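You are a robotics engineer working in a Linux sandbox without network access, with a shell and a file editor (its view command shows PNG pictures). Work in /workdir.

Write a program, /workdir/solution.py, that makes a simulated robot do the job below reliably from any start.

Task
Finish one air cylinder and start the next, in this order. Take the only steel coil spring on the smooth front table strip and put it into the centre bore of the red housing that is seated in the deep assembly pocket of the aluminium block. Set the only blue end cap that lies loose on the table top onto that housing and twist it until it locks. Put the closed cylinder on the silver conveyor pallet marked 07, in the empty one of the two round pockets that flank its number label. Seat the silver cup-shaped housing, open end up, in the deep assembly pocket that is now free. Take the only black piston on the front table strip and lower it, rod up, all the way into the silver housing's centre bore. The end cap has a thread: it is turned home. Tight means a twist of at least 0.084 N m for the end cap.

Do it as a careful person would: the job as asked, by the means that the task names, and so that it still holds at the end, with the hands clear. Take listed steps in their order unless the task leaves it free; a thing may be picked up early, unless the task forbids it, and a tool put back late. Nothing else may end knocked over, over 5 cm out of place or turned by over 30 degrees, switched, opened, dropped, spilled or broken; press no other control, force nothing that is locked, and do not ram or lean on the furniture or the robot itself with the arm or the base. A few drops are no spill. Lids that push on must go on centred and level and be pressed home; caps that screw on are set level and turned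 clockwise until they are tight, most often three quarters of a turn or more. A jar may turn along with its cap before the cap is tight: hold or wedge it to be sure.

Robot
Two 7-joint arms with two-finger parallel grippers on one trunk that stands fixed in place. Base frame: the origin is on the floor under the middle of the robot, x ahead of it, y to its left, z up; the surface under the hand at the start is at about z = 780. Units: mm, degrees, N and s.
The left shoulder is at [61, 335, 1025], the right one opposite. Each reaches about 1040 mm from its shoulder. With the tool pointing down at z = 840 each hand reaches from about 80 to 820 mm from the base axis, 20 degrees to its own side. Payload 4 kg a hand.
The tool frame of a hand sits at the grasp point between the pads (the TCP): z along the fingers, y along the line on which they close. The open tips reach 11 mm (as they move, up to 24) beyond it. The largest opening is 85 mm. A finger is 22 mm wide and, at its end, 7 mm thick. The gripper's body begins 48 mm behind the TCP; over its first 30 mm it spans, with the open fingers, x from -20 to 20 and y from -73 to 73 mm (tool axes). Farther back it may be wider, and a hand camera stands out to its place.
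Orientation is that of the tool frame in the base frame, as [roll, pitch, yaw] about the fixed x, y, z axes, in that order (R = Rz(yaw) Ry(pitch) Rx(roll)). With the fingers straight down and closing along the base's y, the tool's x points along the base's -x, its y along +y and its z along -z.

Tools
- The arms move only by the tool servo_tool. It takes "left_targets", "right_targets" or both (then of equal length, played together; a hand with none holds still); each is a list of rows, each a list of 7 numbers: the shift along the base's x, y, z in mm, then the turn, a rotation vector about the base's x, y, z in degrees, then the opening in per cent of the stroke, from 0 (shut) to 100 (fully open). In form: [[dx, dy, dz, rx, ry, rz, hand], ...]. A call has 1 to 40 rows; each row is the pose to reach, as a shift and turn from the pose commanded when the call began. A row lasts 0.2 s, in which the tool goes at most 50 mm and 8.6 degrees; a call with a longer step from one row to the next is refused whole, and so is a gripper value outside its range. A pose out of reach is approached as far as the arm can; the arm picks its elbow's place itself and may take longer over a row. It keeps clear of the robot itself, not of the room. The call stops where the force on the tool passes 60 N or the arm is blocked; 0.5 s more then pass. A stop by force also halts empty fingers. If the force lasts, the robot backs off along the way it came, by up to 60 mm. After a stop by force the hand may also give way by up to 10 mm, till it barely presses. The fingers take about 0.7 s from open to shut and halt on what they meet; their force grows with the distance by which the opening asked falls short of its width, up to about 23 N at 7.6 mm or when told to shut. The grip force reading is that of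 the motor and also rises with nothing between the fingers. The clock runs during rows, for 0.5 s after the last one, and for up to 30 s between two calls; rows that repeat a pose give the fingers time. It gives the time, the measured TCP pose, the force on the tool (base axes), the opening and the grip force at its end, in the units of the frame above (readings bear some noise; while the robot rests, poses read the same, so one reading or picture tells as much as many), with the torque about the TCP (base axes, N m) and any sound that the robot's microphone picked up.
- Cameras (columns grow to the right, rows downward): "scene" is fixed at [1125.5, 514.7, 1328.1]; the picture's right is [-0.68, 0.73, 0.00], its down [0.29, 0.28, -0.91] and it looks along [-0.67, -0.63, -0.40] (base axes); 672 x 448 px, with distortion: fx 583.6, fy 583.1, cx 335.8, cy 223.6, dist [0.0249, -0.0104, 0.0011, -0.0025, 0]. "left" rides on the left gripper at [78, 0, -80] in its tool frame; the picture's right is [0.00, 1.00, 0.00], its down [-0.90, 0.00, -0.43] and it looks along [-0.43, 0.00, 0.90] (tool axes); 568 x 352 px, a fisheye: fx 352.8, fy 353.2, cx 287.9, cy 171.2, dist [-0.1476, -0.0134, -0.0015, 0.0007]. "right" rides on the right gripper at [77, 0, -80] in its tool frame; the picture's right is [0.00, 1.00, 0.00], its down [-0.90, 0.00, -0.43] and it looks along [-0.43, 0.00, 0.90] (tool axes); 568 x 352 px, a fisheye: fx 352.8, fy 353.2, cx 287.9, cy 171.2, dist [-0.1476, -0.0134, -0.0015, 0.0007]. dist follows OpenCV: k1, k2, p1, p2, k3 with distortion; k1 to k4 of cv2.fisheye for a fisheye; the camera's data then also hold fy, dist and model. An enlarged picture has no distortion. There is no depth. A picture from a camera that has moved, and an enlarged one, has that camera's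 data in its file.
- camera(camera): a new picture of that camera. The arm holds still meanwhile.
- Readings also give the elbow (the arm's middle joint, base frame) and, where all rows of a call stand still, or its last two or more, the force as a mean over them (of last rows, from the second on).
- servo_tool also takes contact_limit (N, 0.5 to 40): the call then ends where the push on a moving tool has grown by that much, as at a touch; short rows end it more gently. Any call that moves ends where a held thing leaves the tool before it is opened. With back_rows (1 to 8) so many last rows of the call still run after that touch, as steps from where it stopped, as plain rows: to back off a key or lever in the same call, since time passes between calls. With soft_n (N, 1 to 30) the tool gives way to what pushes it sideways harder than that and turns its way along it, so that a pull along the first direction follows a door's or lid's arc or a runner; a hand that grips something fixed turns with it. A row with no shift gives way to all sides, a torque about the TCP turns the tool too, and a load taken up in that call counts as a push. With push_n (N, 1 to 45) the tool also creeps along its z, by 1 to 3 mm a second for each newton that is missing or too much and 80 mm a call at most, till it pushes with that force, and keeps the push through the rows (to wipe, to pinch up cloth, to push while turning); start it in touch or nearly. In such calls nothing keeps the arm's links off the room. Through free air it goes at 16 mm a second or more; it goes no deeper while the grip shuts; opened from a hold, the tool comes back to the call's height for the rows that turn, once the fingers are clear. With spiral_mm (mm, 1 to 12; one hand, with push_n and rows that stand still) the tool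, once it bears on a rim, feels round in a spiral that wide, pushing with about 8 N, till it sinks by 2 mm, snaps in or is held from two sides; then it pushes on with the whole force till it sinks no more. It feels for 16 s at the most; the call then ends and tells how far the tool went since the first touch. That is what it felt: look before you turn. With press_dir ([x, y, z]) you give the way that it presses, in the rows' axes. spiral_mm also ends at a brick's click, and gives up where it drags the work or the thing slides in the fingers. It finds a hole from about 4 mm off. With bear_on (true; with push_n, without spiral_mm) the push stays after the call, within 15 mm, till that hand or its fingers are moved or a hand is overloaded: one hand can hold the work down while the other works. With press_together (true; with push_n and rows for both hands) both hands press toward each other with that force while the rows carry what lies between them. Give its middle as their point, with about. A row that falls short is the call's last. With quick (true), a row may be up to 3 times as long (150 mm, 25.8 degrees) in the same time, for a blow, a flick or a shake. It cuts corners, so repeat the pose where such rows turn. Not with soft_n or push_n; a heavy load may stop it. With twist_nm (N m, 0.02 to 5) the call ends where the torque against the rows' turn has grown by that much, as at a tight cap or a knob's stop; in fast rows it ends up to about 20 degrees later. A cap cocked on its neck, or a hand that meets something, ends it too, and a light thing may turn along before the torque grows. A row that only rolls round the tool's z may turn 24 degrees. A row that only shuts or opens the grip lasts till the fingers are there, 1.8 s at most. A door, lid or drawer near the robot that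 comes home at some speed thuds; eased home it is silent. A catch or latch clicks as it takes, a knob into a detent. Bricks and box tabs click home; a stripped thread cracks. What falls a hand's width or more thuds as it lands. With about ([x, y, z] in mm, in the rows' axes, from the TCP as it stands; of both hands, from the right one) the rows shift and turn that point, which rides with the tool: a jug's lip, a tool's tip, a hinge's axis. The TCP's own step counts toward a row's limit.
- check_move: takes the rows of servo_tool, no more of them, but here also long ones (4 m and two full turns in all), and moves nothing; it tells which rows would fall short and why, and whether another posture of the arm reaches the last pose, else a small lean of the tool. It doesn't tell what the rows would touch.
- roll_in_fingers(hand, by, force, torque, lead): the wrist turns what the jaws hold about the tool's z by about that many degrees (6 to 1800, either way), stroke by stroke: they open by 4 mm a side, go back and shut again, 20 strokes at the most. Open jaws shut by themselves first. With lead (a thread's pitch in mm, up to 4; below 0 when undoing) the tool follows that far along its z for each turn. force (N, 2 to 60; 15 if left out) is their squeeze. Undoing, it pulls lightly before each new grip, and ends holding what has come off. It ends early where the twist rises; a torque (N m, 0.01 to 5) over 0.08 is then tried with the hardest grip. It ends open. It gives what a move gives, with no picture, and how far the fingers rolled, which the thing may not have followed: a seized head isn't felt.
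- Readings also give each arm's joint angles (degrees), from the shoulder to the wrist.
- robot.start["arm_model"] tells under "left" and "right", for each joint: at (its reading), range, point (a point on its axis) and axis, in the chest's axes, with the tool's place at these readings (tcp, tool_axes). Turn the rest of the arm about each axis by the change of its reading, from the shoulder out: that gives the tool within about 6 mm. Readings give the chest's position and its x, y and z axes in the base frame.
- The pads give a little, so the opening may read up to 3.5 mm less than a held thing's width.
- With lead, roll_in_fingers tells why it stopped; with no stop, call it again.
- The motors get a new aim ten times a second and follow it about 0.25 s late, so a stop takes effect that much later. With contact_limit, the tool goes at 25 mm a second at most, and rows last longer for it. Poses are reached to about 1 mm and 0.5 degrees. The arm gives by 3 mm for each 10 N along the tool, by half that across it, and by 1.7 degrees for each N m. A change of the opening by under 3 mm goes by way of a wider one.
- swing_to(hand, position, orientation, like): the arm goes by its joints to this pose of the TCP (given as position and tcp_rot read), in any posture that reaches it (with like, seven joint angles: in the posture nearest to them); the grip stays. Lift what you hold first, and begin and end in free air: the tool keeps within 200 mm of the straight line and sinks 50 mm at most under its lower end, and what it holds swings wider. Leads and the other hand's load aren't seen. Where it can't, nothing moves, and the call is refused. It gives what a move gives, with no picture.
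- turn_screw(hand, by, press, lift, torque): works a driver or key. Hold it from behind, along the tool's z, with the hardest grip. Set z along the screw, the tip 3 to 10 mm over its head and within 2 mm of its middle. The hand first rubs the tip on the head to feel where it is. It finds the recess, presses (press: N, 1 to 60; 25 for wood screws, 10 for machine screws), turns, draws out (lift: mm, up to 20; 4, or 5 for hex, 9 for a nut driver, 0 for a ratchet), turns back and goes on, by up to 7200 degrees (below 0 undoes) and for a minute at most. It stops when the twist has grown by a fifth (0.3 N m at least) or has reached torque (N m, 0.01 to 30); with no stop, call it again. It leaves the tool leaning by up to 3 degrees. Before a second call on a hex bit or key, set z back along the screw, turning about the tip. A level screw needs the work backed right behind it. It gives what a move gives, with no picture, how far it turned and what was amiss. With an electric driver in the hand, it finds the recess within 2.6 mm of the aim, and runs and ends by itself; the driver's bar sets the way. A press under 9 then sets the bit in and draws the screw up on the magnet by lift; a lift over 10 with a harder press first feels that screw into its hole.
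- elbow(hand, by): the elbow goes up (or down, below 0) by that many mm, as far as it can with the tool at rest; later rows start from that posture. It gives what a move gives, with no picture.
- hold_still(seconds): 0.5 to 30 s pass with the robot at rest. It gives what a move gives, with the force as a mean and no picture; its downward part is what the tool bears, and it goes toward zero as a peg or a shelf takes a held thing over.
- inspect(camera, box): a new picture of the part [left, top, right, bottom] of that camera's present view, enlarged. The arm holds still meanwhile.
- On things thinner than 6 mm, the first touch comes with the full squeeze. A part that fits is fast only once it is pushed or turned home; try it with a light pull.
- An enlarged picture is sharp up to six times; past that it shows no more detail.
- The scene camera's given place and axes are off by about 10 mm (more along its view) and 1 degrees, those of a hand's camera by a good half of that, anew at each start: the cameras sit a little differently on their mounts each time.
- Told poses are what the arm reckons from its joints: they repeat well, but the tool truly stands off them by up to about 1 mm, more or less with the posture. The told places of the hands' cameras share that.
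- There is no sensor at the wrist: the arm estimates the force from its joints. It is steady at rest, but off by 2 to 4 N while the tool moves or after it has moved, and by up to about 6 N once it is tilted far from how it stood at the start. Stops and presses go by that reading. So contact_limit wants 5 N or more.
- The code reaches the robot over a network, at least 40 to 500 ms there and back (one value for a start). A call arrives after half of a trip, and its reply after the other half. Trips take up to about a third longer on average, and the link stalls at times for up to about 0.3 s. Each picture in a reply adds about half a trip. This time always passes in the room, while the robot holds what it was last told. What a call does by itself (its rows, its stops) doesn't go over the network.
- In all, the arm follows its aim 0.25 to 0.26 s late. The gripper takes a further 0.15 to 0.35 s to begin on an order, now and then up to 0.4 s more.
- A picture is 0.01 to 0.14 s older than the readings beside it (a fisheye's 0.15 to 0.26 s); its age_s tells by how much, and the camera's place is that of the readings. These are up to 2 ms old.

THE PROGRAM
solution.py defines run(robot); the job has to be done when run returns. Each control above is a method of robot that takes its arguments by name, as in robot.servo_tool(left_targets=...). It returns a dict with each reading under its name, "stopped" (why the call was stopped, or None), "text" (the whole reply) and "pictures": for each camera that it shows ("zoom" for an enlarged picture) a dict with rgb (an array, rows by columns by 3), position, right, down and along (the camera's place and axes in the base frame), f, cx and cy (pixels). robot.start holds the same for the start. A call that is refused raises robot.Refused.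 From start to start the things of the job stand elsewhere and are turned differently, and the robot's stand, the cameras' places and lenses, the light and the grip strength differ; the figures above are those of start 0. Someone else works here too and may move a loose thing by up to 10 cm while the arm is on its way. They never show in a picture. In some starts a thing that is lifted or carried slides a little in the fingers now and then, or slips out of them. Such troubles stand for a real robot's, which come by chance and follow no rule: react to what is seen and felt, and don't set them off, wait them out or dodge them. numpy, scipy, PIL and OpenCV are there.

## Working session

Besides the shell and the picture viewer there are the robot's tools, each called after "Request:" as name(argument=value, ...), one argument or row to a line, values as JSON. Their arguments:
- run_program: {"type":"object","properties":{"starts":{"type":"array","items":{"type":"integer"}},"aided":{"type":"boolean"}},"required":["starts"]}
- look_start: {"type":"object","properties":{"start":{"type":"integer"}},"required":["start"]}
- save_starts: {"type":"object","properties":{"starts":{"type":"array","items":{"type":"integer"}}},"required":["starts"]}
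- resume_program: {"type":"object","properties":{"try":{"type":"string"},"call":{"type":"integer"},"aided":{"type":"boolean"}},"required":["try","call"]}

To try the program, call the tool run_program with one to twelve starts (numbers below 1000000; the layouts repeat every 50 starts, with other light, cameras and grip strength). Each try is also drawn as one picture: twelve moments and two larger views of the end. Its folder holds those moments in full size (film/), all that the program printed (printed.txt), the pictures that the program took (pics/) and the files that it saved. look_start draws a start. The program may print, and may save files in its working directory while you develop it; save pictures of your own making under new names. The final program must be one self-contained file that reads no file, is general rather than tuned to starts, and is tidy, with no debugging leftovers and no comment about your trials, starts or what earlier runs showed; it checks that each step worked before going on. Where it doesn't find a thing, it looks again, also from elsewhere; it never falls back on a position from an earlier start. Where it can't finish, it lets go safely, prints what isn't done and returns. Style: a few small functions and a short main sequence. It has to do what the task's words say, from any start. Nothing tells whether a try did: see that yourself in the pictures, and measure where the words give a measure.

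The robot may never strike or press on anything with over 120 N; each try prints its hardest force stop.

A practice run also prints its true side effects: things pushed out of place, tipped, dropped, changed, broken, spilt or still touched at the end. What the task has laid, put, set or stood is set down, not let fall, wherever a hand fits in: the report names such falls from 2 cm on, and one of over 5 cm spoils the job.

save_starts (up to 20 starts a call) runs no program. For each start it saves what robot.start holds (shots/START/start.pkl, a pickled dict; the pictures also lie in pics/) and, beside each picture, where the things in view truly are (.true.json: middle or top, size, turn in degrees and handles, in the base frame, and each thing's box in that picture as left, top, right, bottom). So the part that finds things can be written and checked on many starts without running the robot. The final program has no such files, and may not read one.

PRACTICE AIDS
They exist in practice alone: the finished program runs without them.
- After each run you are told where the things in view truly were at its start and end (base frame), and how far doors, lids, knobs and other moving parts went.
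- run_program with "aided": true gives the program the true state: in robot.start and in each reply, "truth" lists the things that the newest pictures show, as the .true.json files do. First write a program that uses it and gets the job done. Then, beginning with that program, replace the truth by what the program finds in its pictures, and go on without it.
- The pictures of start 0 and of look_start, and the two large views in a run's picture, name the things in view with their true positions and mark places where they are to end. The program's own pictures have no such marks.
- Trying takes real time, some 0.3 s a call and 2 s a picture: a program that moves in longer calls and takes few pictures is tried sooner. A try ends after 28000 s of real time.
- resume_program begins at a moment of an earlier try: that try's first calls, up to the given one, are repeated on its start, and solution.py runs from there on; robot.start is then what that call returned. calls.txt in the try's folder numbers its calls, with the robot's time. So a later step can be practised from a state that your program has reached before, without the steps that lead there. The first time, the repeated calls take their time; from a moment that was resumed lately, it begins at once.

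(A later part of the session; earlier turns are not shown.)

```bash
cd /workdir && ls && cat main.py
```

```text
base.py
cal.py
dbg.py
ex1.py
ex2.py
ex3.py
ex4.py
ex5.py
ex6.py
ex7.py
ex8.py
ex9.py
exc.py
hm.npz
hm.py
lib.py
lst.py
lst2.py
main.py
mont.py
pics
pk.py
runs
shots
solution.py
start0
t1.py
t2.py
t3.py
t4.py
t5.py
t6.py
t7.py
tail.py
v
"""Closes one air cylinder, sets it on pallet 07 and starts the next one.

Every part and every seat is round, so each is found by its circular edges in a hand camera's
picture. The hands lean forward, which lengthens their reach and turns their cameras downward.
Units: mm, degrees, N.
"""
from collections import namedtuple
from itertools import product

import cv2
import numpy as np
from scipy.ndimage import maximum_filter
from scipy.optimize import least_squares, minimize
from scipy.spatial.transform import Rotation

UP = np.array([0.0, 0.0, 1.0])
TABLE = 780.0
CRUISE = TABLE + 125.0            # height of the TCP that clears the fittings on the table
STROKE = 85.0
CARRY = 60.0                      # mm/s
CAMERA = np.array([77.0, 0.0, -80.0])     # in the tool frame
WRIST = np.array([0.0, 0.0, -309.5])
WRIST_RANGE = (280.0, 715.0)      # from the shoulder

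# A ring is an edge: (radius, height over the thing's top, +1 / -1 / 0 where the tone
# rises / falls / changes either way outward). A fit counts from the quality `least` on.
Shape = namedtuple("Shape", "tone rings least")
RIM = [(20.0, -0.5, -1), (19.5, 0.0, -1), (17.05, 0.0, 1), (16.55, -0.5, 1),
       (12.22, -1.9, -1), (11.85, -1.5, -1), (10.65, -1.5, 1), (10.22, -1.9, 1)]
RED_RIM = Shape("red", RIM, 0.45)
SILVER_RIM = Shape("grey", [(radius, rise, 0) for radius, rise, _ in RIM], 0.4)
BLUE_DISC = Shape("blue", [(20.0, -0.5, -1), (4.46, -0.5, 1)], 0.6)
BLACK_DISC = Shape("grey", [(9.5, -18.0, 1)], 0.8)
COILS = Shape("grey", [(7.5, -1, 0), (6.6, -1, 0), (7.5, -8, 0), (6.6, -8, 0), (6.6, -16, 0)], 0.35)
SPECK = Shape("texture", [(10.0, -8.0, -1)], 0.0)
POCKET = Shape("grey", [(21.25, 0.0, 1), (20.75, -0.5, 1)], 0.5)

# far, near: its looks from high up and from close by; bite: how far down the pads grip it.
Part = namedtuple("Part", "name far near width height bite")
SPRING = Part("spring", SPECK, COILS, 15.0, 17.0, 11.0)
CAP = Part("end cap", BLUE_DISC, BLUE_DISC, 40.0, 8.0, 7.0)
CYLINDER = Part("closed cylinder", BLUE_DISC, BLUE_DISC, 40.0, 29.3, 13.5)
HOUSING = Part("silver housing", SILVER_RIM, SILVER_RIM, 40.0, 25.0, 10.0)
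PISTON = Part("piston", BLACK_DISC, BLACK_DISC, 8.0, 21.0, 10.0)
BLOCK_POCKET_DEPTH, PALLET_POCKET_DEPTH = 13.0, 4.0
POCKETS_BY_LABEL = [(59.5, 13.5, 0.0), (-59.5, 13.5, 0.0)]
TIGHT = 0.1                       # N m

Fit = namedtuple("Fit", "centre pitch quality")
Seat = namedtuple("Seat", "shape centre rot gate")


class Failed(Exception):
    """The job can't go on."""


class Mishap(Failed):
    """One attempt went wrong; another may work."""


def norm(vector):
    return float(np.linalg.norm(vector))


def blur(image, sigma):
    return cv2.GaussianBlur(image, (0, 0), sigma)


def spin(angle):
    return Rotation.from_euler("z", angle, degrees=True)


def lean(heading, tilt):
    """The hand points down and by `tilt` toward `heading`, with its camera on top."""
    return Rotation.from_euler("xyz", [180, -tilt, heading], degrees=True)


def grid(centre, half, step, axes=np.eye(3)):
    ticks = np.arange(-half, half + step / 2, step)
    return centre + ticks[:, None, None] * axes[:, 0] + ticks[None, :, None] * axes[:, 1]


def tip_reach(opening):
    """How far the pads reach beyond the TCP."""
    return 24.3 - 55.5 * (1 - np.sqrt(1 - (opening / 114.3 - 0.094) ** 2))


# ---------------------------------------------------------------- pictures

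class View:
    """A picture and its camera; `mount` (shift, turn) corrects the camera's told pose."""

    def __init__(self, data, mount):
        self.data = data
        told = np.stack([data["right"], data["down"], data["along"]], axis=1)
        self.eye = data["position"] + told @ mount[:3]
        self.axes = told @ Rotation.from_rotvec(mount[3:], degrees=True).as_matrix()
        self.focal = np.array([data["f"], data.get("fy", data["f"])])
        self.middle = np.array([data["cx"], data["cy"]])
        self.angles = np.linspace(0.0, 1.25, 2000)
        if data.get("model") == "fisheye":
            self.radii = self.angles * np.polyval([*data["dist"][::-1], 1.0], self.angles ** 2)
        else:
            self.radii = np.tan(self.angles)

    def pixels(self, points):
        local = (points - self.eye) @ self.axes
        aside = np.hypot(local[..., 0], local[..., 1]) + 1e-9
        radius = np.interp(np.arctan2(aside, local[..., 2]), self.angles, self.radii)
        return self.middle + self.focal * local[..., :2] * (radius / aside)[..., None]

    def ray(self, pixel):
        flat = (pixel - self.middle) / self.focal
        angle = np.interp(norm(flat), self.radii, self.angles)
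        return self.axes @ [*(flat / (norm(flat) + 1e-9) * np.sin(angle)), np.cos(angle)]

    def scale(self, point):
        """Pixels to the mm at that point."""
        return self.focal[0] / norm(point - self.eye)

    def tone(self, name):
        red, green, blue = np.moveaxis(self.data["rgb"].astype(np.float32), -1, 0)
        grey = (red + green + blue) / 3
        if name == "texture":
            return 20 * blur(np.minimum(abs(blur(grey, 0.7) - blur(grey, 1.5)), 3), 2.5)
        return {"grey": grey, "red": red - green, "blue": blue - red}[name]

    def sample(self, image, points):
        at = self.pixels(points).astype(np.float32)
        return cv2.remap(image, at[..., 0], at[..., 1], cv2.INTER_LINEAR, borderMode=cv2.BORDER_REPLICATE)


def ring_peaks(view, shape, centre, reach, step):
    """The (score, place) pairs, best first, where the edges round a place match the shape."""
    margin = int(shape.rings[0][0] / step) + 3
    half = (int(reach / step) + margin) * step
    offset = np.mgrid[-margin:margin + 1, -margin:margin + 1]
    distance = np.hypot(*offset) + 1e-9
    outward = (offset[0] + 1j * offset[1]) / distance
    image = blur(view.tone(shape.tone), 0.9 * step * view.scale(centre))
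    votes = 0.0
    for radius, rise, sign in shape.rings:
        gx, gy = np.gradient(view.sample(image, grid(centre + rise * UP, half, step)))
        size = np.hypot(gx, gy) + 1e-6
        order = 1 if sign else 2
        field = ((gx + 1j * gy) / size) ** order * size / (size + 2 * np.median(size) + 0.3)
        weight = np.exp(-0.5 * ((distance - radius / step) / 0.7) ** 2)
        kernel = outward ** order * weight / weight.sum() * (sign or 1) / len(shape.rings)
        for part in (np.real, np.imag):
            votes = votes + cv2.filter2D(np.float32(part(field)), -1, np.float32(part(kernel)))
    inner = np.s_[margin:-margin, margin:-margin]
    votes, places = votes[inner], grid(centre, half, step)[inner]
    peak = votes == maximum_filter(votes, 25)
    return sorted(zip(votes[peak], places[peak]), key=lambda pair: -pair[0])


def fit_rings(view, shape, guess, reach=10.0, depth=0.0, hinge=None):
    """Fits the shape within `reach` of the guess and `depth` of its height, pitched about `hinge`."""
    image = view.tone(shape.tone)
    seeds = [ring_peaks(view, shape, guess + rise * UP, reach, 0.25)[0]
             for rise in np.linspace(-depth, depth, 2 * int(depth / 5) + 3)[1:-1]]
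    start = max(seeds, key=lambda seed: seed[0])[1]
    sight = (view.eye - start) / (view.eye - start)[2]
    spokes = spin(np.arange(0, 360, 2.4)[:, None]).apply([1.0, 0.0, 0.0])
    radius, rise, sign = np.array(shape.rings).T[:, :, None]
    edge = radius[..., None] * spokes + rise[..., None] * UP
    spread = np.diag([1.0, 1.0, 5.0, 15.0])[:, [True, True, depth > 0, hinge is not None]]

    def centre(q):
        return start + [q[0], q[1], 0.0] + q[2] * sight

    def contrast(q, across):
        axes = np.eye(3) if hinge is None else cv2.Rodrigues(np.radians(q[3]) * hinge)[0]
        return (view.sample(smooth, centre(q) + (edge + across) @ axes.T)
                - view.sample(smooth, centre(q) + (edge - across) @ axes.T))

    def cost(q):
        step = contrast(q, width * spokes)
        return -np.mean(np.where(sign, sign * step, abs(step)) / np.sqrt(abs(step) + 3))

    q = np.zeros(4)
    for width in (0.3, 0.1, 0.1):
        smooth = blur(image, 0.8 * width * view.scale(start))
        q = min((np.array([q[0], q[1], d, q[3]]) for d in np.arange(-depth, depth + 0.1, 0.25)), key=cost)
        first = np.linalg.pinv(spread) @ q
        simplex = first + np.vstack([0 * first, np.eye(len(first)) * width])
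        q = spread @ minimize(lambda v: cost(spread @ v), first, method="Nelder-Mead",
                              options={"initial_simplex": simplex, "xatol": 0.005, "fatol": 1.0}).x
    step, stray = contrast(q, width * spokes), contrast(q, width * np.cross(UP, spokes))
    agree = np.where(sign, sign * step, abs(step) - abs(stray))
    return Fit(centre(q), q[3], np.mean(agree / (abs(step) + abs(stray) + 1.5)))


def find_pad(view, arm, side):
    """Matches the outline of one black finger pad: (picture, pixel, the place that it shows)."""
    end = tip_reach(arm.width)
    edge = [(6 + 5 * np.cos(a), end - 5 + 5 * np.sin(a)) for a in np.linspace(0, np.pi / 2, 7)]
    corners = [(way * x, side * (arm.width / 2 + y), z)
               for x, z in edge + [(11.0, end - 37.0)] for way in (1, -1) for y in (0.0, 1.6)]
    place = arm.pos + arm.rot.apply([0.0, side * arm.width / 2, end - 5.0])
    outline = view.pixels(arm.pos + arm.rot.apply(corners)) - view.pixels(place)
    anchor = np.ceil(-outline.min(axis=0)).astype(int) + 2
    mask = np.zeros(np.ceil(outline.max(axis=0) + anchor + 3).astype(int)[::-1] * 4, np.uint8)
    cv2.fillConvexPoly(mask, cv2.convexHull(np.round((outline + anchor) * 4 + 1.5).astype(np.int32)), 255)
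    mask = cv2.resize(mask, None, fx=0.25, fy=0.25, interpolation=cv2.INTER_AREA).astype(np.float32)
    bend = cv2.Laplacian(blur(np.log(view.tone("grey") + 40), 1.5), cv2.CV_32F)
    score = cv2.filter2D(bend, -1, mask, anchor=tuple(map(int, anchor)), borderType=cv2.BORDER_CONSTANT)
    return view.data, np.array(cv2.minMaxLoc(score)[3], float), place


def solve_mount(pads, sightings=(), landmark=np.zeros(3)):
    """The camera's mount, and a landmark's place, from the pads and sightings of that landmark."""
    def misfit(q):
        errors = [q[3:6] * 0.1, (q[6:] - landmark) * 0.01]
        for data, pixel, place in [*pads, *[(*sighting, q[6:]) for sighting in sightings]]:
            view = View(data, q[:6])
            errors.append(np.cross(view.ray(pixel), place - view.eye))
        return np.concatenate(errors)

    return np.split(least_squares(misfit, [0.0] * 6 + list(landmark)).x, [6])


def draw_label(step):
    """The label of pallet 07, with `step` mm to the pixel; it reads along the first index."""
    label = np.full((130, 500), 255, np.uint8)
    arrow = np.array([(0, -22), (30, -22), (30, -50), (70, 0), (30, 50), (30, 22), (0, 22)])
    cv2.fillPoly(label, [arrow + (tail, 65) for tail in (20, 100, 330, 410)], 0)
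    cv2.ellipse(label, (214, 65), (22, 37), 0, 0, 360, 0, 15)
    cv2.polylines(label, [np.array([(260, 29), (306, 29), (284, 68), (275, 102)])], False, 0, 15)
    return cv2.resize(np.float32(label[::-1].T), None, fx=0.1 / step, fy=0.1 / step, interpolation=cv2.INTER_AREA)


def match_label(view, guess, half, step, turns, rises):
    """The best match of that label: its middle, its turn and the likeness of its worse digit."""
    image, label, matches = view.tone("grey"), draw_label(step), []
    sight = (view.eye - guess) / (view.eye - guess)[2]
    digits = [np.s_[int(first / step):int((first + 7) / step)] for first in (18, 25)]
    for turn, rise in product(turns, rises):
        places = grid(guess + rise * sight, half, step, spin(turn).as_matrix())
        plan = view.sample(image, places)
        _, score, _, (j, i) = cv2.minMaxLoc(cv2.matchTemplate(plan, label, cv2.TM_CCOEFF_NORMED))
        box = np.s_[i:i + label.shape[0], j:j + label.shape[1]]
        likeness = min(cv2.matchTemplate(plan[box][d], label[d], cv2.TM_CCOEFF_NORMED).item() for d in digits)
        matches.append((score, places[box].mean(axis=(0, 1)), turn, likeness))
    return max(matches, key=lambda match: match[0])[1:]


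# ---------------------------------------------------------------- arms

class Arm:
    """One arm: `aim` and `aim_rot` are its commanded pose, `pos` and `rot` the measured one."""

    def __init__(self, robot, side, tilt):
        self.robot, self.side, self.tilt = robot, side, tilt
        self.sign = 1 if side == "left" else -1
        self.shoulder = np.array([61.0, 335.0 * self.sign, 1025.0])
        self.mount, self.pads, self.holding = np.zeros(6), [], False
        self.read(robot.start)
        self.aim, self.aim_rot, self.opening = self.pos, self.rot, STROKE
        self.first_pos, self.first_rot = self.pos, self.rot

    def read(self, reply):
        self.pos = np.array(reply[self.side + "_position"])
        self.rot = Rotation.from_euler("xyz", reply[self.side + "_tcp_rot"], degrees=True)
        self.force = np.array(reply[self.side + "_contact_force"])
        self.moment = np.array(reply[self.side + "_moment"])
        self.width = reply[self.side + "_grip_width"]

    def play(self, shifts, turns, **options):
        """Runs these rows and tells why they stopped, if they did."""
        rows = [[*map(float, s), *map(float, t), self.opening / STROKE * 100] for s, t in zip(shifts, turns)]
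        reply = self.robot.servo_tool(**{self.side + "_targets": rows}, **options)
        self.read(reply)
        self.aim = self.aim + shifts[-1]
        self.aim_rot = Rotation.from_rotvec(turns[-1], degrees=True) * self.aim_rot
        stopped = reply["stopped"] or ("out of reach" if "out of reach" in reply["text"] else None)
        if stopped:
            self.aim, self.aim_rot = self.pos, self.rot
        return stopped

    def move(self, pos, rot=None, speed=150.0, rest=1, **options):
        """A straight move that starts and ends gently."""
        rot = self.aim_rot if rot is None else rot
        shift, turn = pos - self.aim, (rot * self.aim_rot.inv()).as_rotvec(degrees=True)
        count = min(int(max(norm(shift) / (0.2 * speed), norm(turn) / 5.4)) + 1, 37)
        share = (1 - np.cos(np.pi * np.minimum(np.arange(1, count + rest + 1) / count, 1)))[:, None] / 2
        stopped = self.play(share * shift, share * turn, **options)
        if stopped and "left the tool" in stopped and not self.holding:
            self.move(pos, rot, speed, rest, **options)
        elif stopped:
            raise Mishap(f"{self.side} arm: {stopped}")

    def lower(self, drop):
        self.move(self.aim - drop * UP, speed=20.0, contact_limit=8.0)

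    def travel(self, pos, rot):
        """Goes there, over the fittings unless it is close by."""
        if norm((pos - self.aim)[:2]) > 90:
            for end, end_rot in ((self.aim, None), (pos, rot)):
                if end[2] < CRUISE:
                    self.move(np.array([*end[:2], CRUISE]), end_rot, rest=0)
        self.move(pos, rot, rest=2)

    def orbit(self, centre, angle):
        """Turns the hand about the upright line through `centre`."""
        turns = spin(np.linspace(0, angle, int(np.ceil(abs(angle) / 5)) + 1)[1:, None])
        self.play(turns.apply(self.aim - centre) + centre - self.aim, turns.as_rotvec(degrees=True))

    def grip(self, opening):
        self.opening, self.holding = float(opening), False
        self.move(self.aim, rest=3)
        self.holding = self.width > opening + 3

    def reaches(self, pos, rot):
        return WRIST_RANGE[0] < norm(pos + rot.apply(WRIST) - self.shoulder) < WRIST_RANGE[1]

    def stance(self, point, swerve=0.0):
        """A lean of the hand in which it can look at the point and grip there."""
        bearing = np.degrees(np.arctan2(*(point - self.shoulder)[1::-1])) + swerve
        for turn in sorted(range(-120, 121, 10), key=abs):
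            rot = lean(bearing + turn, self.tilt)
            if self.reaches(point + 15 * UP, rot) and self.reaches(self.viewpoint(point, rot), rot):
                return rot
        raise Mishap(f"the {self.side} arm doesn't reach {point.round()}")

    def viewpoint(self, point, rot, height=170.0):
        """Where the TCP stands when the camera sees the point just ahead of a held part."""
        sight = rot.apply([-0.38, 0.0, 0.92])
        return point + sight * height / sight[2] - rot.apply(CAMERA)

    def look(self):
        return View(self.robot.camera(camera=self.side)["pictures"][self.side], self.mount)

    def zoom(self, point, radius):
        first = View(self.robot.start["pictures"][self.side], self.mount)
        point = self.first_pos + (self.first_rot * self.rot.inv()).apply(point - self.pos)
        size = np.array(first.data["rgb"].shape[1::-1])
        half = min(radius * first.scale(point), size[1] / 2)
        middle = np.clip(first.pixels(point), half, size - half)
        box = [int(v) for v in (*(middle - half), *(middle + half))]
        return View(self.robot.inspect(camera=self.side, box=box)["pictures"]["zoom"], self.mount)

    def park(self):
        self.travel(np.array([450.0, self.aim[1], 1080.0]), self.aim_rot)
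        self.travel(np.array([430.0, 420.0 * self.sign, 1080.0]), lean(0, 25))


# ---------------------------------------------------------------- finding things

def turn_out(arm):
    """Turns the hand until its camera is on the outer side."""
    arm.move(np.array([420.0, 240.0 * arm.sign, 1130.0]), lean(-90 * arm.sign, 0))
    arm.park()


def find_mount(arm):
    """Finds where the camera sits from the open pads, seen against the table until two looks agree."""
    for x, y in ((450, -170), (400, -200), (480, -140), (420, -130), (470, -230), (380, -160)):
        arm.travel(np.array([x, y, CRUISE]), lean(-45 if arm.sign > 0 else -20, 25))
        before = arm.mount
        pictures = {side: arm.zoom(arm.pos + arm.rot.apply([0, side * 42, 5]), 24).data for side in (1, -1)}
        for _ in range(3):
            arm.pads = [find_pad(View(data, arm.mount), arm, side) for side, data in pictures.items()]
            arm.mount = solve_mount(arm.pads)[0]
        if norm(arm.mount - before) < 0.6:
            return
        if norm(arm.mount[3:]) > 2 or norm(arm.mount[:3]) > 25:
            arm.mount = np.zeros(6)
    raise Failed(f"the {arm.side} camera doesn't show the finger pads")


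def triangulate(arm, seat):
    """Sights the seat from several sides, which gives its place and the rest of the camera's mount."""
    sightings = []
    for height, offset in ((240, (0, 0, 0)), (180, (-50, 45, 0)), (180, (-50, -45, 0)), (160, (0, 0, 0))):
        arm.move(arm.viewpoint(seat.centre + offset, seat.rot, height), seat.rot, rest=2)
        view = arm.zoom(seat.centre, 28)
        fit = fit_rings(view, seat.shape, seat.centre, reach=6.0, depth=4.0)
        if fit.quality > seat.shape.least:
            sightings.append((view.data, view.pixels(fit.centre)))
    arm.mount, centre = solve_mount(arm.pads, sightings, seat.centre)
    return seat._replace(centre=centre)


def measure(arm, shape, guess, rot, depth=0.0):
    """The middle of a round thing's top as seen from close by, or None if it isn't there."""
    for _ in range(3):
        arm.travel(arm.viewpoint(guess, rot), rot)
        fit = fit_rings(arm.zoom(guess, shape.rings[0][0] + 10), shape, guess, depth=depth)
        if fit.quality < shape.least:
            break
        if norm((fit.centre - guess)[:2]) < 4:
            return fit.centre
        guess = np.array([*fit.centre[:2], guess[2]])
    return None


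def search(arm, far, near, height, stations, depth=0.0):
    """Looks down from one station after another for a thing whose top is at about that height."""
    for station in stations:
        below = np.array([*station[:2], height])
        rot = arm.stance(below)
        arm.travel(arm.viewpoint(below, rot, 280.0), rot)
        for _, place in ring_peaks(arm.look(), far, below, 200.0, 1.0)[:3]:
            fit = fit_rings(arm.zoom(place, near.rings[0][0] + 20), near, place, depth=depth)
            if fit.quality > 0.6 * near.least:
                top = measure(arm, near, fit.centre, arm.stance(place), depth)
                if top is not None:
                    return top
                arm.travel(arm.viewpoint(below, rot, 280.0), rot)
    return None


def survey(arm, block):
    """Pictures from above of the table between the robot and the block."""
    views = []
    for x, y in [(x, way * 75) for way in (1, -1) for x in (-50, -170, -290, -410)[::way]]:
        below = np.array([block[0] + x, block[1] + y, TABLE])
        rot = arm.stance(below)
        arm.travel(arm.viewpoint(below, rot, 270.0), rot)
        views.append(arm.look())
    return views


def find_red_housing(arm):
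    stations = [(730, -160), (730, -320), (700, 0), (550, -160)]
    top = search(arm, RED_RIM, RED_RIM, TABLE + 50, stations, depth=10.0)
    if top is None:
        raise Failed("no red housing is to be seen in the block")
    return triangulate(arm, Seat(RED_RIM, top, arm.stance(top), np.array([top[0] - 290, top[1] - 10, TABLE + 30])))


def find_part(arm, part):
    stations = [(430, -130), (430, -300), (430, 0), (300, -130), (300, -300), (600, -130), (600, -300)]
    if part is CAP:
        stations = [(720, -220), (720, -100), (600, -220)] + stations
    top = search(arm, part.far, part.near, TABLE + part.height, stations, depth=4.0 * (part.width > 30))
    if top is None:
        raise Failed(f"no upright {part.name} is to be seen on the table")
    return top


def find_pallet_pocket(arm):
    """Reads the pallet's label and gives the empty one of the two pockets beside it."""
    rot = lean(-20, 35)
    for station in ((730, 230), (850, 230), (730, 380), (580, 230)):
        guess = np.array([*station, TABLE + 150])
        arm.travel(arm.viewpoint(guess, rot, 270.0), rot)
        label, turn, _ = match_label(arm.look(), guess, 200, 1.0, range(0, 360, 10), (-30, 0, 30))
        label, turn, likeness = match_label(arm.zoom(label, 40), label, 40, 0.25,
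                                            range(turn - 6, turn + 7, 2), range(-24, 25, 4))
        if likeness < 0.8:
            continue
        for place in label + spin(turn).apply(POCKETS_BY_LABEL):
            view = arm.zoom(place, 36)
            fit = fit_rings(view, POCKET, place, depth=10.0)
            colour = view.sample(view.tone("red"), grid(place, 20, 1.0))
            if fit.quality > POCKET.least and colour.mean() < 15:
                return triangulate(arm, Seat(POCKET, fit.centre, arm.stance(fit.centre, -25.0), fit.centre + [-40, -70, 24]))
    raise Failed("no empty pocket is to be seen beside a label 07")


# ---------------------------------------------------------------- handling parts

def grip_point(top, rot, width, bite, back=4.0):
    """The TCP at which the pads' lowest corners are `bite` under the top and `back` behind its middle."""
    ahead = np.cross(UP, rot.apply([0, 1, 0]))
    return top - bite * UP - back * ahead - rot.apply([-11.0, 0.0, tip_reach(width)])


def grasp(arm, part, goal, rot):
    """Comes down round the part and shuts the fingers on it."""
    arm.grip(part.width + 13)
    arm.move(goal + (part.bite + 5) * UP, rot, speed=80.0)
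    arm.lower(part.bite + 5)
    arm.grip(part.width - 8)
    if abs(arm.width - part.width) > 3:
        raise Mishap(f"the fingers missed the {part.name}")


def see_held(arm, part, hold):
    guess = arm.pos + arm.rot.apply(hold)
    view = arm.zoom(guess, part.near.rings[0][0] + 10)
    fit = fit_rings(view, part.near, guess, reach=6.0, depth=4.0, hinge=arm.rot.apply([0, 1, 0]))
    return fit._replace(centre=arm.rot.inv().apply(fit.centre - arm.pos))


def pick(arm, part, top):
    """Lifts the part and gives the middle of its top in the tool frame."""
    rot = arm.aim_rot
    grasp(arm, part, grip_point(top, rot, part.width, part.bite), rot)
    hold = arm.rot.inv().apply(top - arm.pos) * [1, 0, 1]
    see_held(arm, part, hold)
    arm.move(arm.aim + 30 * UP, speed=50.0)
    return hold


def feel_in(arm, goal, entry):
    """Lowers the TCP to the goal from `entry` above it; where the part catches, it tries beside."""
    for offset in [np.zeros(3), *(spin(137.5 * k).apply([0.55 * np.sqrt(k), 0, 0]) for k in range(1, 16))]:
        arm.move(goal + offset + (entry + 3) * UP, speed=40.0)
        for height in sorted({max(entry - 4, 0), 0}, reverse=True):
            arm.move(goal + offset + height * UP, speed=20.0)
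            if arm.pos[2] - arm.aim[2] > 2.0:
                break
        else:
            return True
    return False


def place(arm, part, hold, seat, release):
    """Lowers the held part into the seat until its top is `release` above it, and lets go."""
    view = arm.viewpoint(seat.centre, seat.rot)
    gate = seat.gate + part.height * UP - seat.rot.apply(hold)
    if norm((arm.aim - view)[:2]) < norm((gate - view)[:2]):
        gate = np.array([*arm.aim[:2], view[2]])
    arm.move(gate, seat.rot, speed=CARRY)
    arm.move(view, speed=CARRY)
    centre = measure(arm, seat.shape, seat.centre, seat.rot)
    if centre is None:
        raise Failed(f"the seat for the {part.name} is not to be seen")
    see_held(arm, part, hold)
    goal = centre + release * UP - arm.rot.apply(hold)
    arm.move(np.array([*goal[:2], arm.aim[2]]), speed=CARRY)
    if not feel_in(arm, goal, part.height - release):
        raise Mishap(f"the {part.name} doesn't go in")
    arm.grip(part.width + 7)
    arm.move(arm.aim + 35 * UP, speed=80.0)


def put(arm, part, seat, rise, release=None, top=None):
    """Takes the part to the seat and checks that it sits there, its top `rise` above it."""
    goal = seat.centre + rise * UP
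    top = find_part(arm, part) if top is None else measure(arm, part.near, top, arm.stance(top), 4.0)
    place(arm, part, pick(arm, part, top), seat, rise if release is None else release)
    top = measure(arm, part.near, goal, seat.rot, 4.0)
    print(part.name, None if top is None else (top - goal).round(1))
    return goal if top is None else top


def twist_cap(arm, top):
    """Turns the cap clockwise under both fingertips, whose push wedges the housing in its pocket."""
    first = spin(30) * arm.stance(top)
    touch = grip_point(top, first, 28.0, 0.0, back=3.0)
    arm.grip(28.0)
    give, loaded, free = 15.0, [], []

    def stroke(step):
        twists = []
        for _ in range(12):
            arm.orbit(top, step)
            twists.append(arm.moment[2] + np.cross(arm.pos - top, arm.force)[2] / 1000)
        return np.mean(twists)

    for count in range(8):
        arm.move(touch + 6 * UP, first)
        arm.move(touch - give * UP, speed=30.0)
        loaded.append(stroke(-5))
        print(give, arm.force, (arm.pos - touch).round(1))
        if count > 0:
            give = min(give + 32 - arm.force[2], 35)
        arm.move(arm.pos + 8 * UP, speed=40.0)
        free.append(stroke(5))
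        print("twist", np.round(loaded, 2), np.round(free, 2))
        if count > 2 and np.mean(loaded[2:]) - np.mean(free) > TIGHT:
            return
    print("the end cap doesn't get tight")


def run(robot):
    left, right = Arm(robot, "left", 50.0), Arm(robot, "right", 25.0)
    turn_out(left)
    turn_out(right)
    find_mount(left)
    left.park()
    pallet = find_pallet_pocket(left)
    left.park()
    find_mount(right)
    rim = find_red_housing(right)
    survey(right, rim.centre)
    put(right, SPRING, rim, -1.0, release=SPRING.bite + 1.5)
    cap = put(right, CAP, rim, CYLINDER.height - HOUSING.height)
    twist_cap(right, cap)
    right.park()
    put(left, CYLINDER, pallet, CYLINDER.height - PALLET_POCKET_DEPTH, top=cap)
    left.park()
    proud = HOUSING.height - BLOCK_POCKET_DEPTH
    put(right, HOUSING, rim._replace(shape=POCKET, centre=rim.centre - proud * UP), proud)
    put(right, PISTON, rim._replace(shape=SILVER_RIM), -1.0, release=PISTON.bite + 1.5)
    right.park()
```

```bash
cd /workdir && cat tail.py && cat pk.py && ls runs | tail -30
```

```text
# ======== debug hooks
import pickle, traceback
np.set_printoptions(suppress=True, linewidth=200, legacy='1.25')
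_LOG=[];_FITS=[];_S={'n':0,'pic':0}
def _log(*a): _LOG.append(f"[{_S['n']} t{_S.get('t',0):.0f}] "+' '.join(str(x) for x in a))
def _nm(shape): return next((k for k,v in globals().items() if v is shape and k.isupper()),shape.tone)
_print=print
def print(*a): _log("PRINT",*a);(_print(*a) if len(a)==1 else None)
_fit=fit_rings
def fit_rings(view,shape,guess,*a,**k):
    f=_fit(view,shape,guess,*a,**k);st=[s.name for s in traceback.extract_stack() if not s.name.startswith(('_','<'))][-3:-1]
    _log('  fit#%d'%len(_FITS),'/'.join(st),_nm(shape),'pic',_S['pic'],f.centre.round(1),'d',(f.centre-guess).round(1),'pitch %.1f q %.2f'%(f.pitch,f.quality))
    _FITS.append(dict(data={k:v for k,v in view.data.items() if k!='rgb'},pic=_S['pic'],mount=view.mount,shape=_nm(shape),guess=guess,a=a,k=k,fit=tuple(f),by=st,truth=_S.get('truth')));return f
_vi=View.__init__
def _v(self,data,mount): _vi(self,data,mount);self.mount=mount
View.__init__=_v
def _near(p,r=60):
    return ['%s %d,%d,%d y%d t%d'%(t['name'][:3],*t['centre'],t['yaw'],t['tilt']) for t in _S.get('truth') or [] if 'centre' in t and 'tilt' in t and t['name'] in('coil spring','end cap','cylinder housing','piston') and norm((np.array(t['centre'])-p)[:2])<r]
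def _wrap(name):
    f=getattr(Arm,name)
    def _w(self,*a,**k):
        r=f(self,*a,**k);_log('   ',name,a if name!='settle' else (self.pos-a[0]).round(1),'' if r is None else r,'pos',self.pos,'err',(self.pos-self.aim).round(1),'F',self.force,'w',self.width,_near(self.pos,30) if name!='settle' else '');return r
    setattr(Arm,name,_w)
for _n in('lower','grip'): _wrap(_n)
def _wrapf(name):
    f=globals()[name]
    def _w(*a,**k):
        _log(name,*[x.name for x in a if isinstance(x,Part)],*[x.side for x in a if isinstance(x,Arm)]);r=f(*a,**k)
        if name in('triangulate','find_mount'): _log('  mount',a[0].mount.round(2),r and r.centre.round(1))
        if name=='see_held': _log('  held',r,_near(a[0].pos,30),a[0].pos)
        if name=='feel_in': _log('  felt',r,(a[0].pos-a[0].aim).round(1),a[0].force,_near(a[0].pos,30))
        return r
    globals()[name]=_w
for _n in('find_mount','triangulate','find_part','find_red_housing','find_pallet_pocket','pick','place','twist_cap','see_held','feel_in'):
    if _n in globals(): _wrapf(_n)
class _Robot:
    def __init__(s,r): s.r=r;s.start=r.start;s.Refused=r.Refused
    def __getattr__(s,n):
        def _c(**k):
            r=getattr(s.r,n)(**k);_S['n']+=1;_S['t']=r.get('time_s',_S.get('t',0))
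            if r.get('pictures'): _S['pic']=_S['n']
            if r.get('truth'): _S['truth']=r['truth']
            x=[l for l in r['text'].split('\n') if not l.startswith(('left_','right_','chest','time'))]
            if n=='servo_tool' and (r['stopped'] or any(w in r['text'] for w in('sound','reach','thud','click'))): _log('  !!',r['stopped'],x,r['left_position'],r['right_position'])
            return r
        return _c
_sv=survey
def survey(arm,block):
    v=_sv(arm,block);_S.setdefault('surveys',[]).append([(x.data,x.mount) for x in v]);_S['right']=arm;_S['block']=block;return v
_pk=pick
def pick(arm,part,*a): _S['part']=part;_S['arm']=arm;return _pk(arm,part,*a)
def _collect(robot):
    R,A,B,part=_S['right'],_S['arm'],_S['block'],_S['part'];at=A.pos.copy();A.grip(50);A.move(A.aim+30*UP)
    if A is not R: A.park()
    R.grip(85);seen={};lk=R.look;poses=[]
    def look():
        v=lk();poses.append((R.aim,R.aim_rot));seen.update({(t['name'],*t['centre']):t for t in _S['truth'] if 'centre' in t});return v
    R.look=look;survey(R,B);nm={'spring':'coil spring','end cap':'end cap','piston':'piston'}.get(part.name,'cylinder housing')
    t=min((t for t in seen.values() if t['name']==nm),key=lambda t:norm(np.array(t['centre'])-at));c=np.array(t['centre']);Z=[]
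    for p,r in sorted(poses,key=lambda p:norm(p[0]+[36,0,0]-c))[:4]: R.travel(p,r);Z.append(R.zoom(c,45).data)
    print(f"DROP {part.name} hand {(at-B*[1,1,0]).round()} part {(c-B*[1,1,0]).round()} tilt {t['tilt']}")
    pickle.dump(dict(part=part.name,truth=t,block=B,surveys=_S['surveys'],zooms=Z,mount=R.mount),open('drop.pkl','wb'))
_run=run
def run(robot):
    robot=_Robot(robot)
    try: _run(robot)
    except Exception as e:
        _log(traceback.format_exc());print(repr(e)[:90])
        try: _collect(robot)
        except Exception: _log(traceback.format_exc())
    open('log.txt','w').write('\n'.join(_LOG)+'\n');pickle.dump(_FITS,open('fits.pkl','wb'))
import glob,sys,re,os
def pic(run,n):
    calls=[l.split() for l in open(f'{run}/calls.txt')];k=sum(c[3] in('inspect','camera') for c in calls[:n])
    return sorted((f for f in glob.glob(f'{run}/pics/*.png') if not os.path.basename(f).startswith('000_')),key=lambda f:int(os.path.basename(f).split('_')[0]))[k-1]
if __name__=='__main__':
    from mont import mont
    fs=[pic('runs/%s_start%s'%tuple(a.split(':')[:2]),int(n)) for a in sys.argv[3:] for n in a.split(':')[2].split(',')]
    mont(fs,'v/a.png',int(sys.argv[1]),float(sys.argv[2]))
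011_start8
012_start4
013_start4
014_start4
015_start4
016_start4
017_start4
018_start4
019_start0
019_start1
019_start10
019_start11
019_start12
019_start2
019_start3
019_start5
019_start6
019_start7
019_start8
019_start9
020_start6
021_start6
022_start0
022_start1
022_start11
022_start4
022_start5
022_start7
022_start8
022_start9
```

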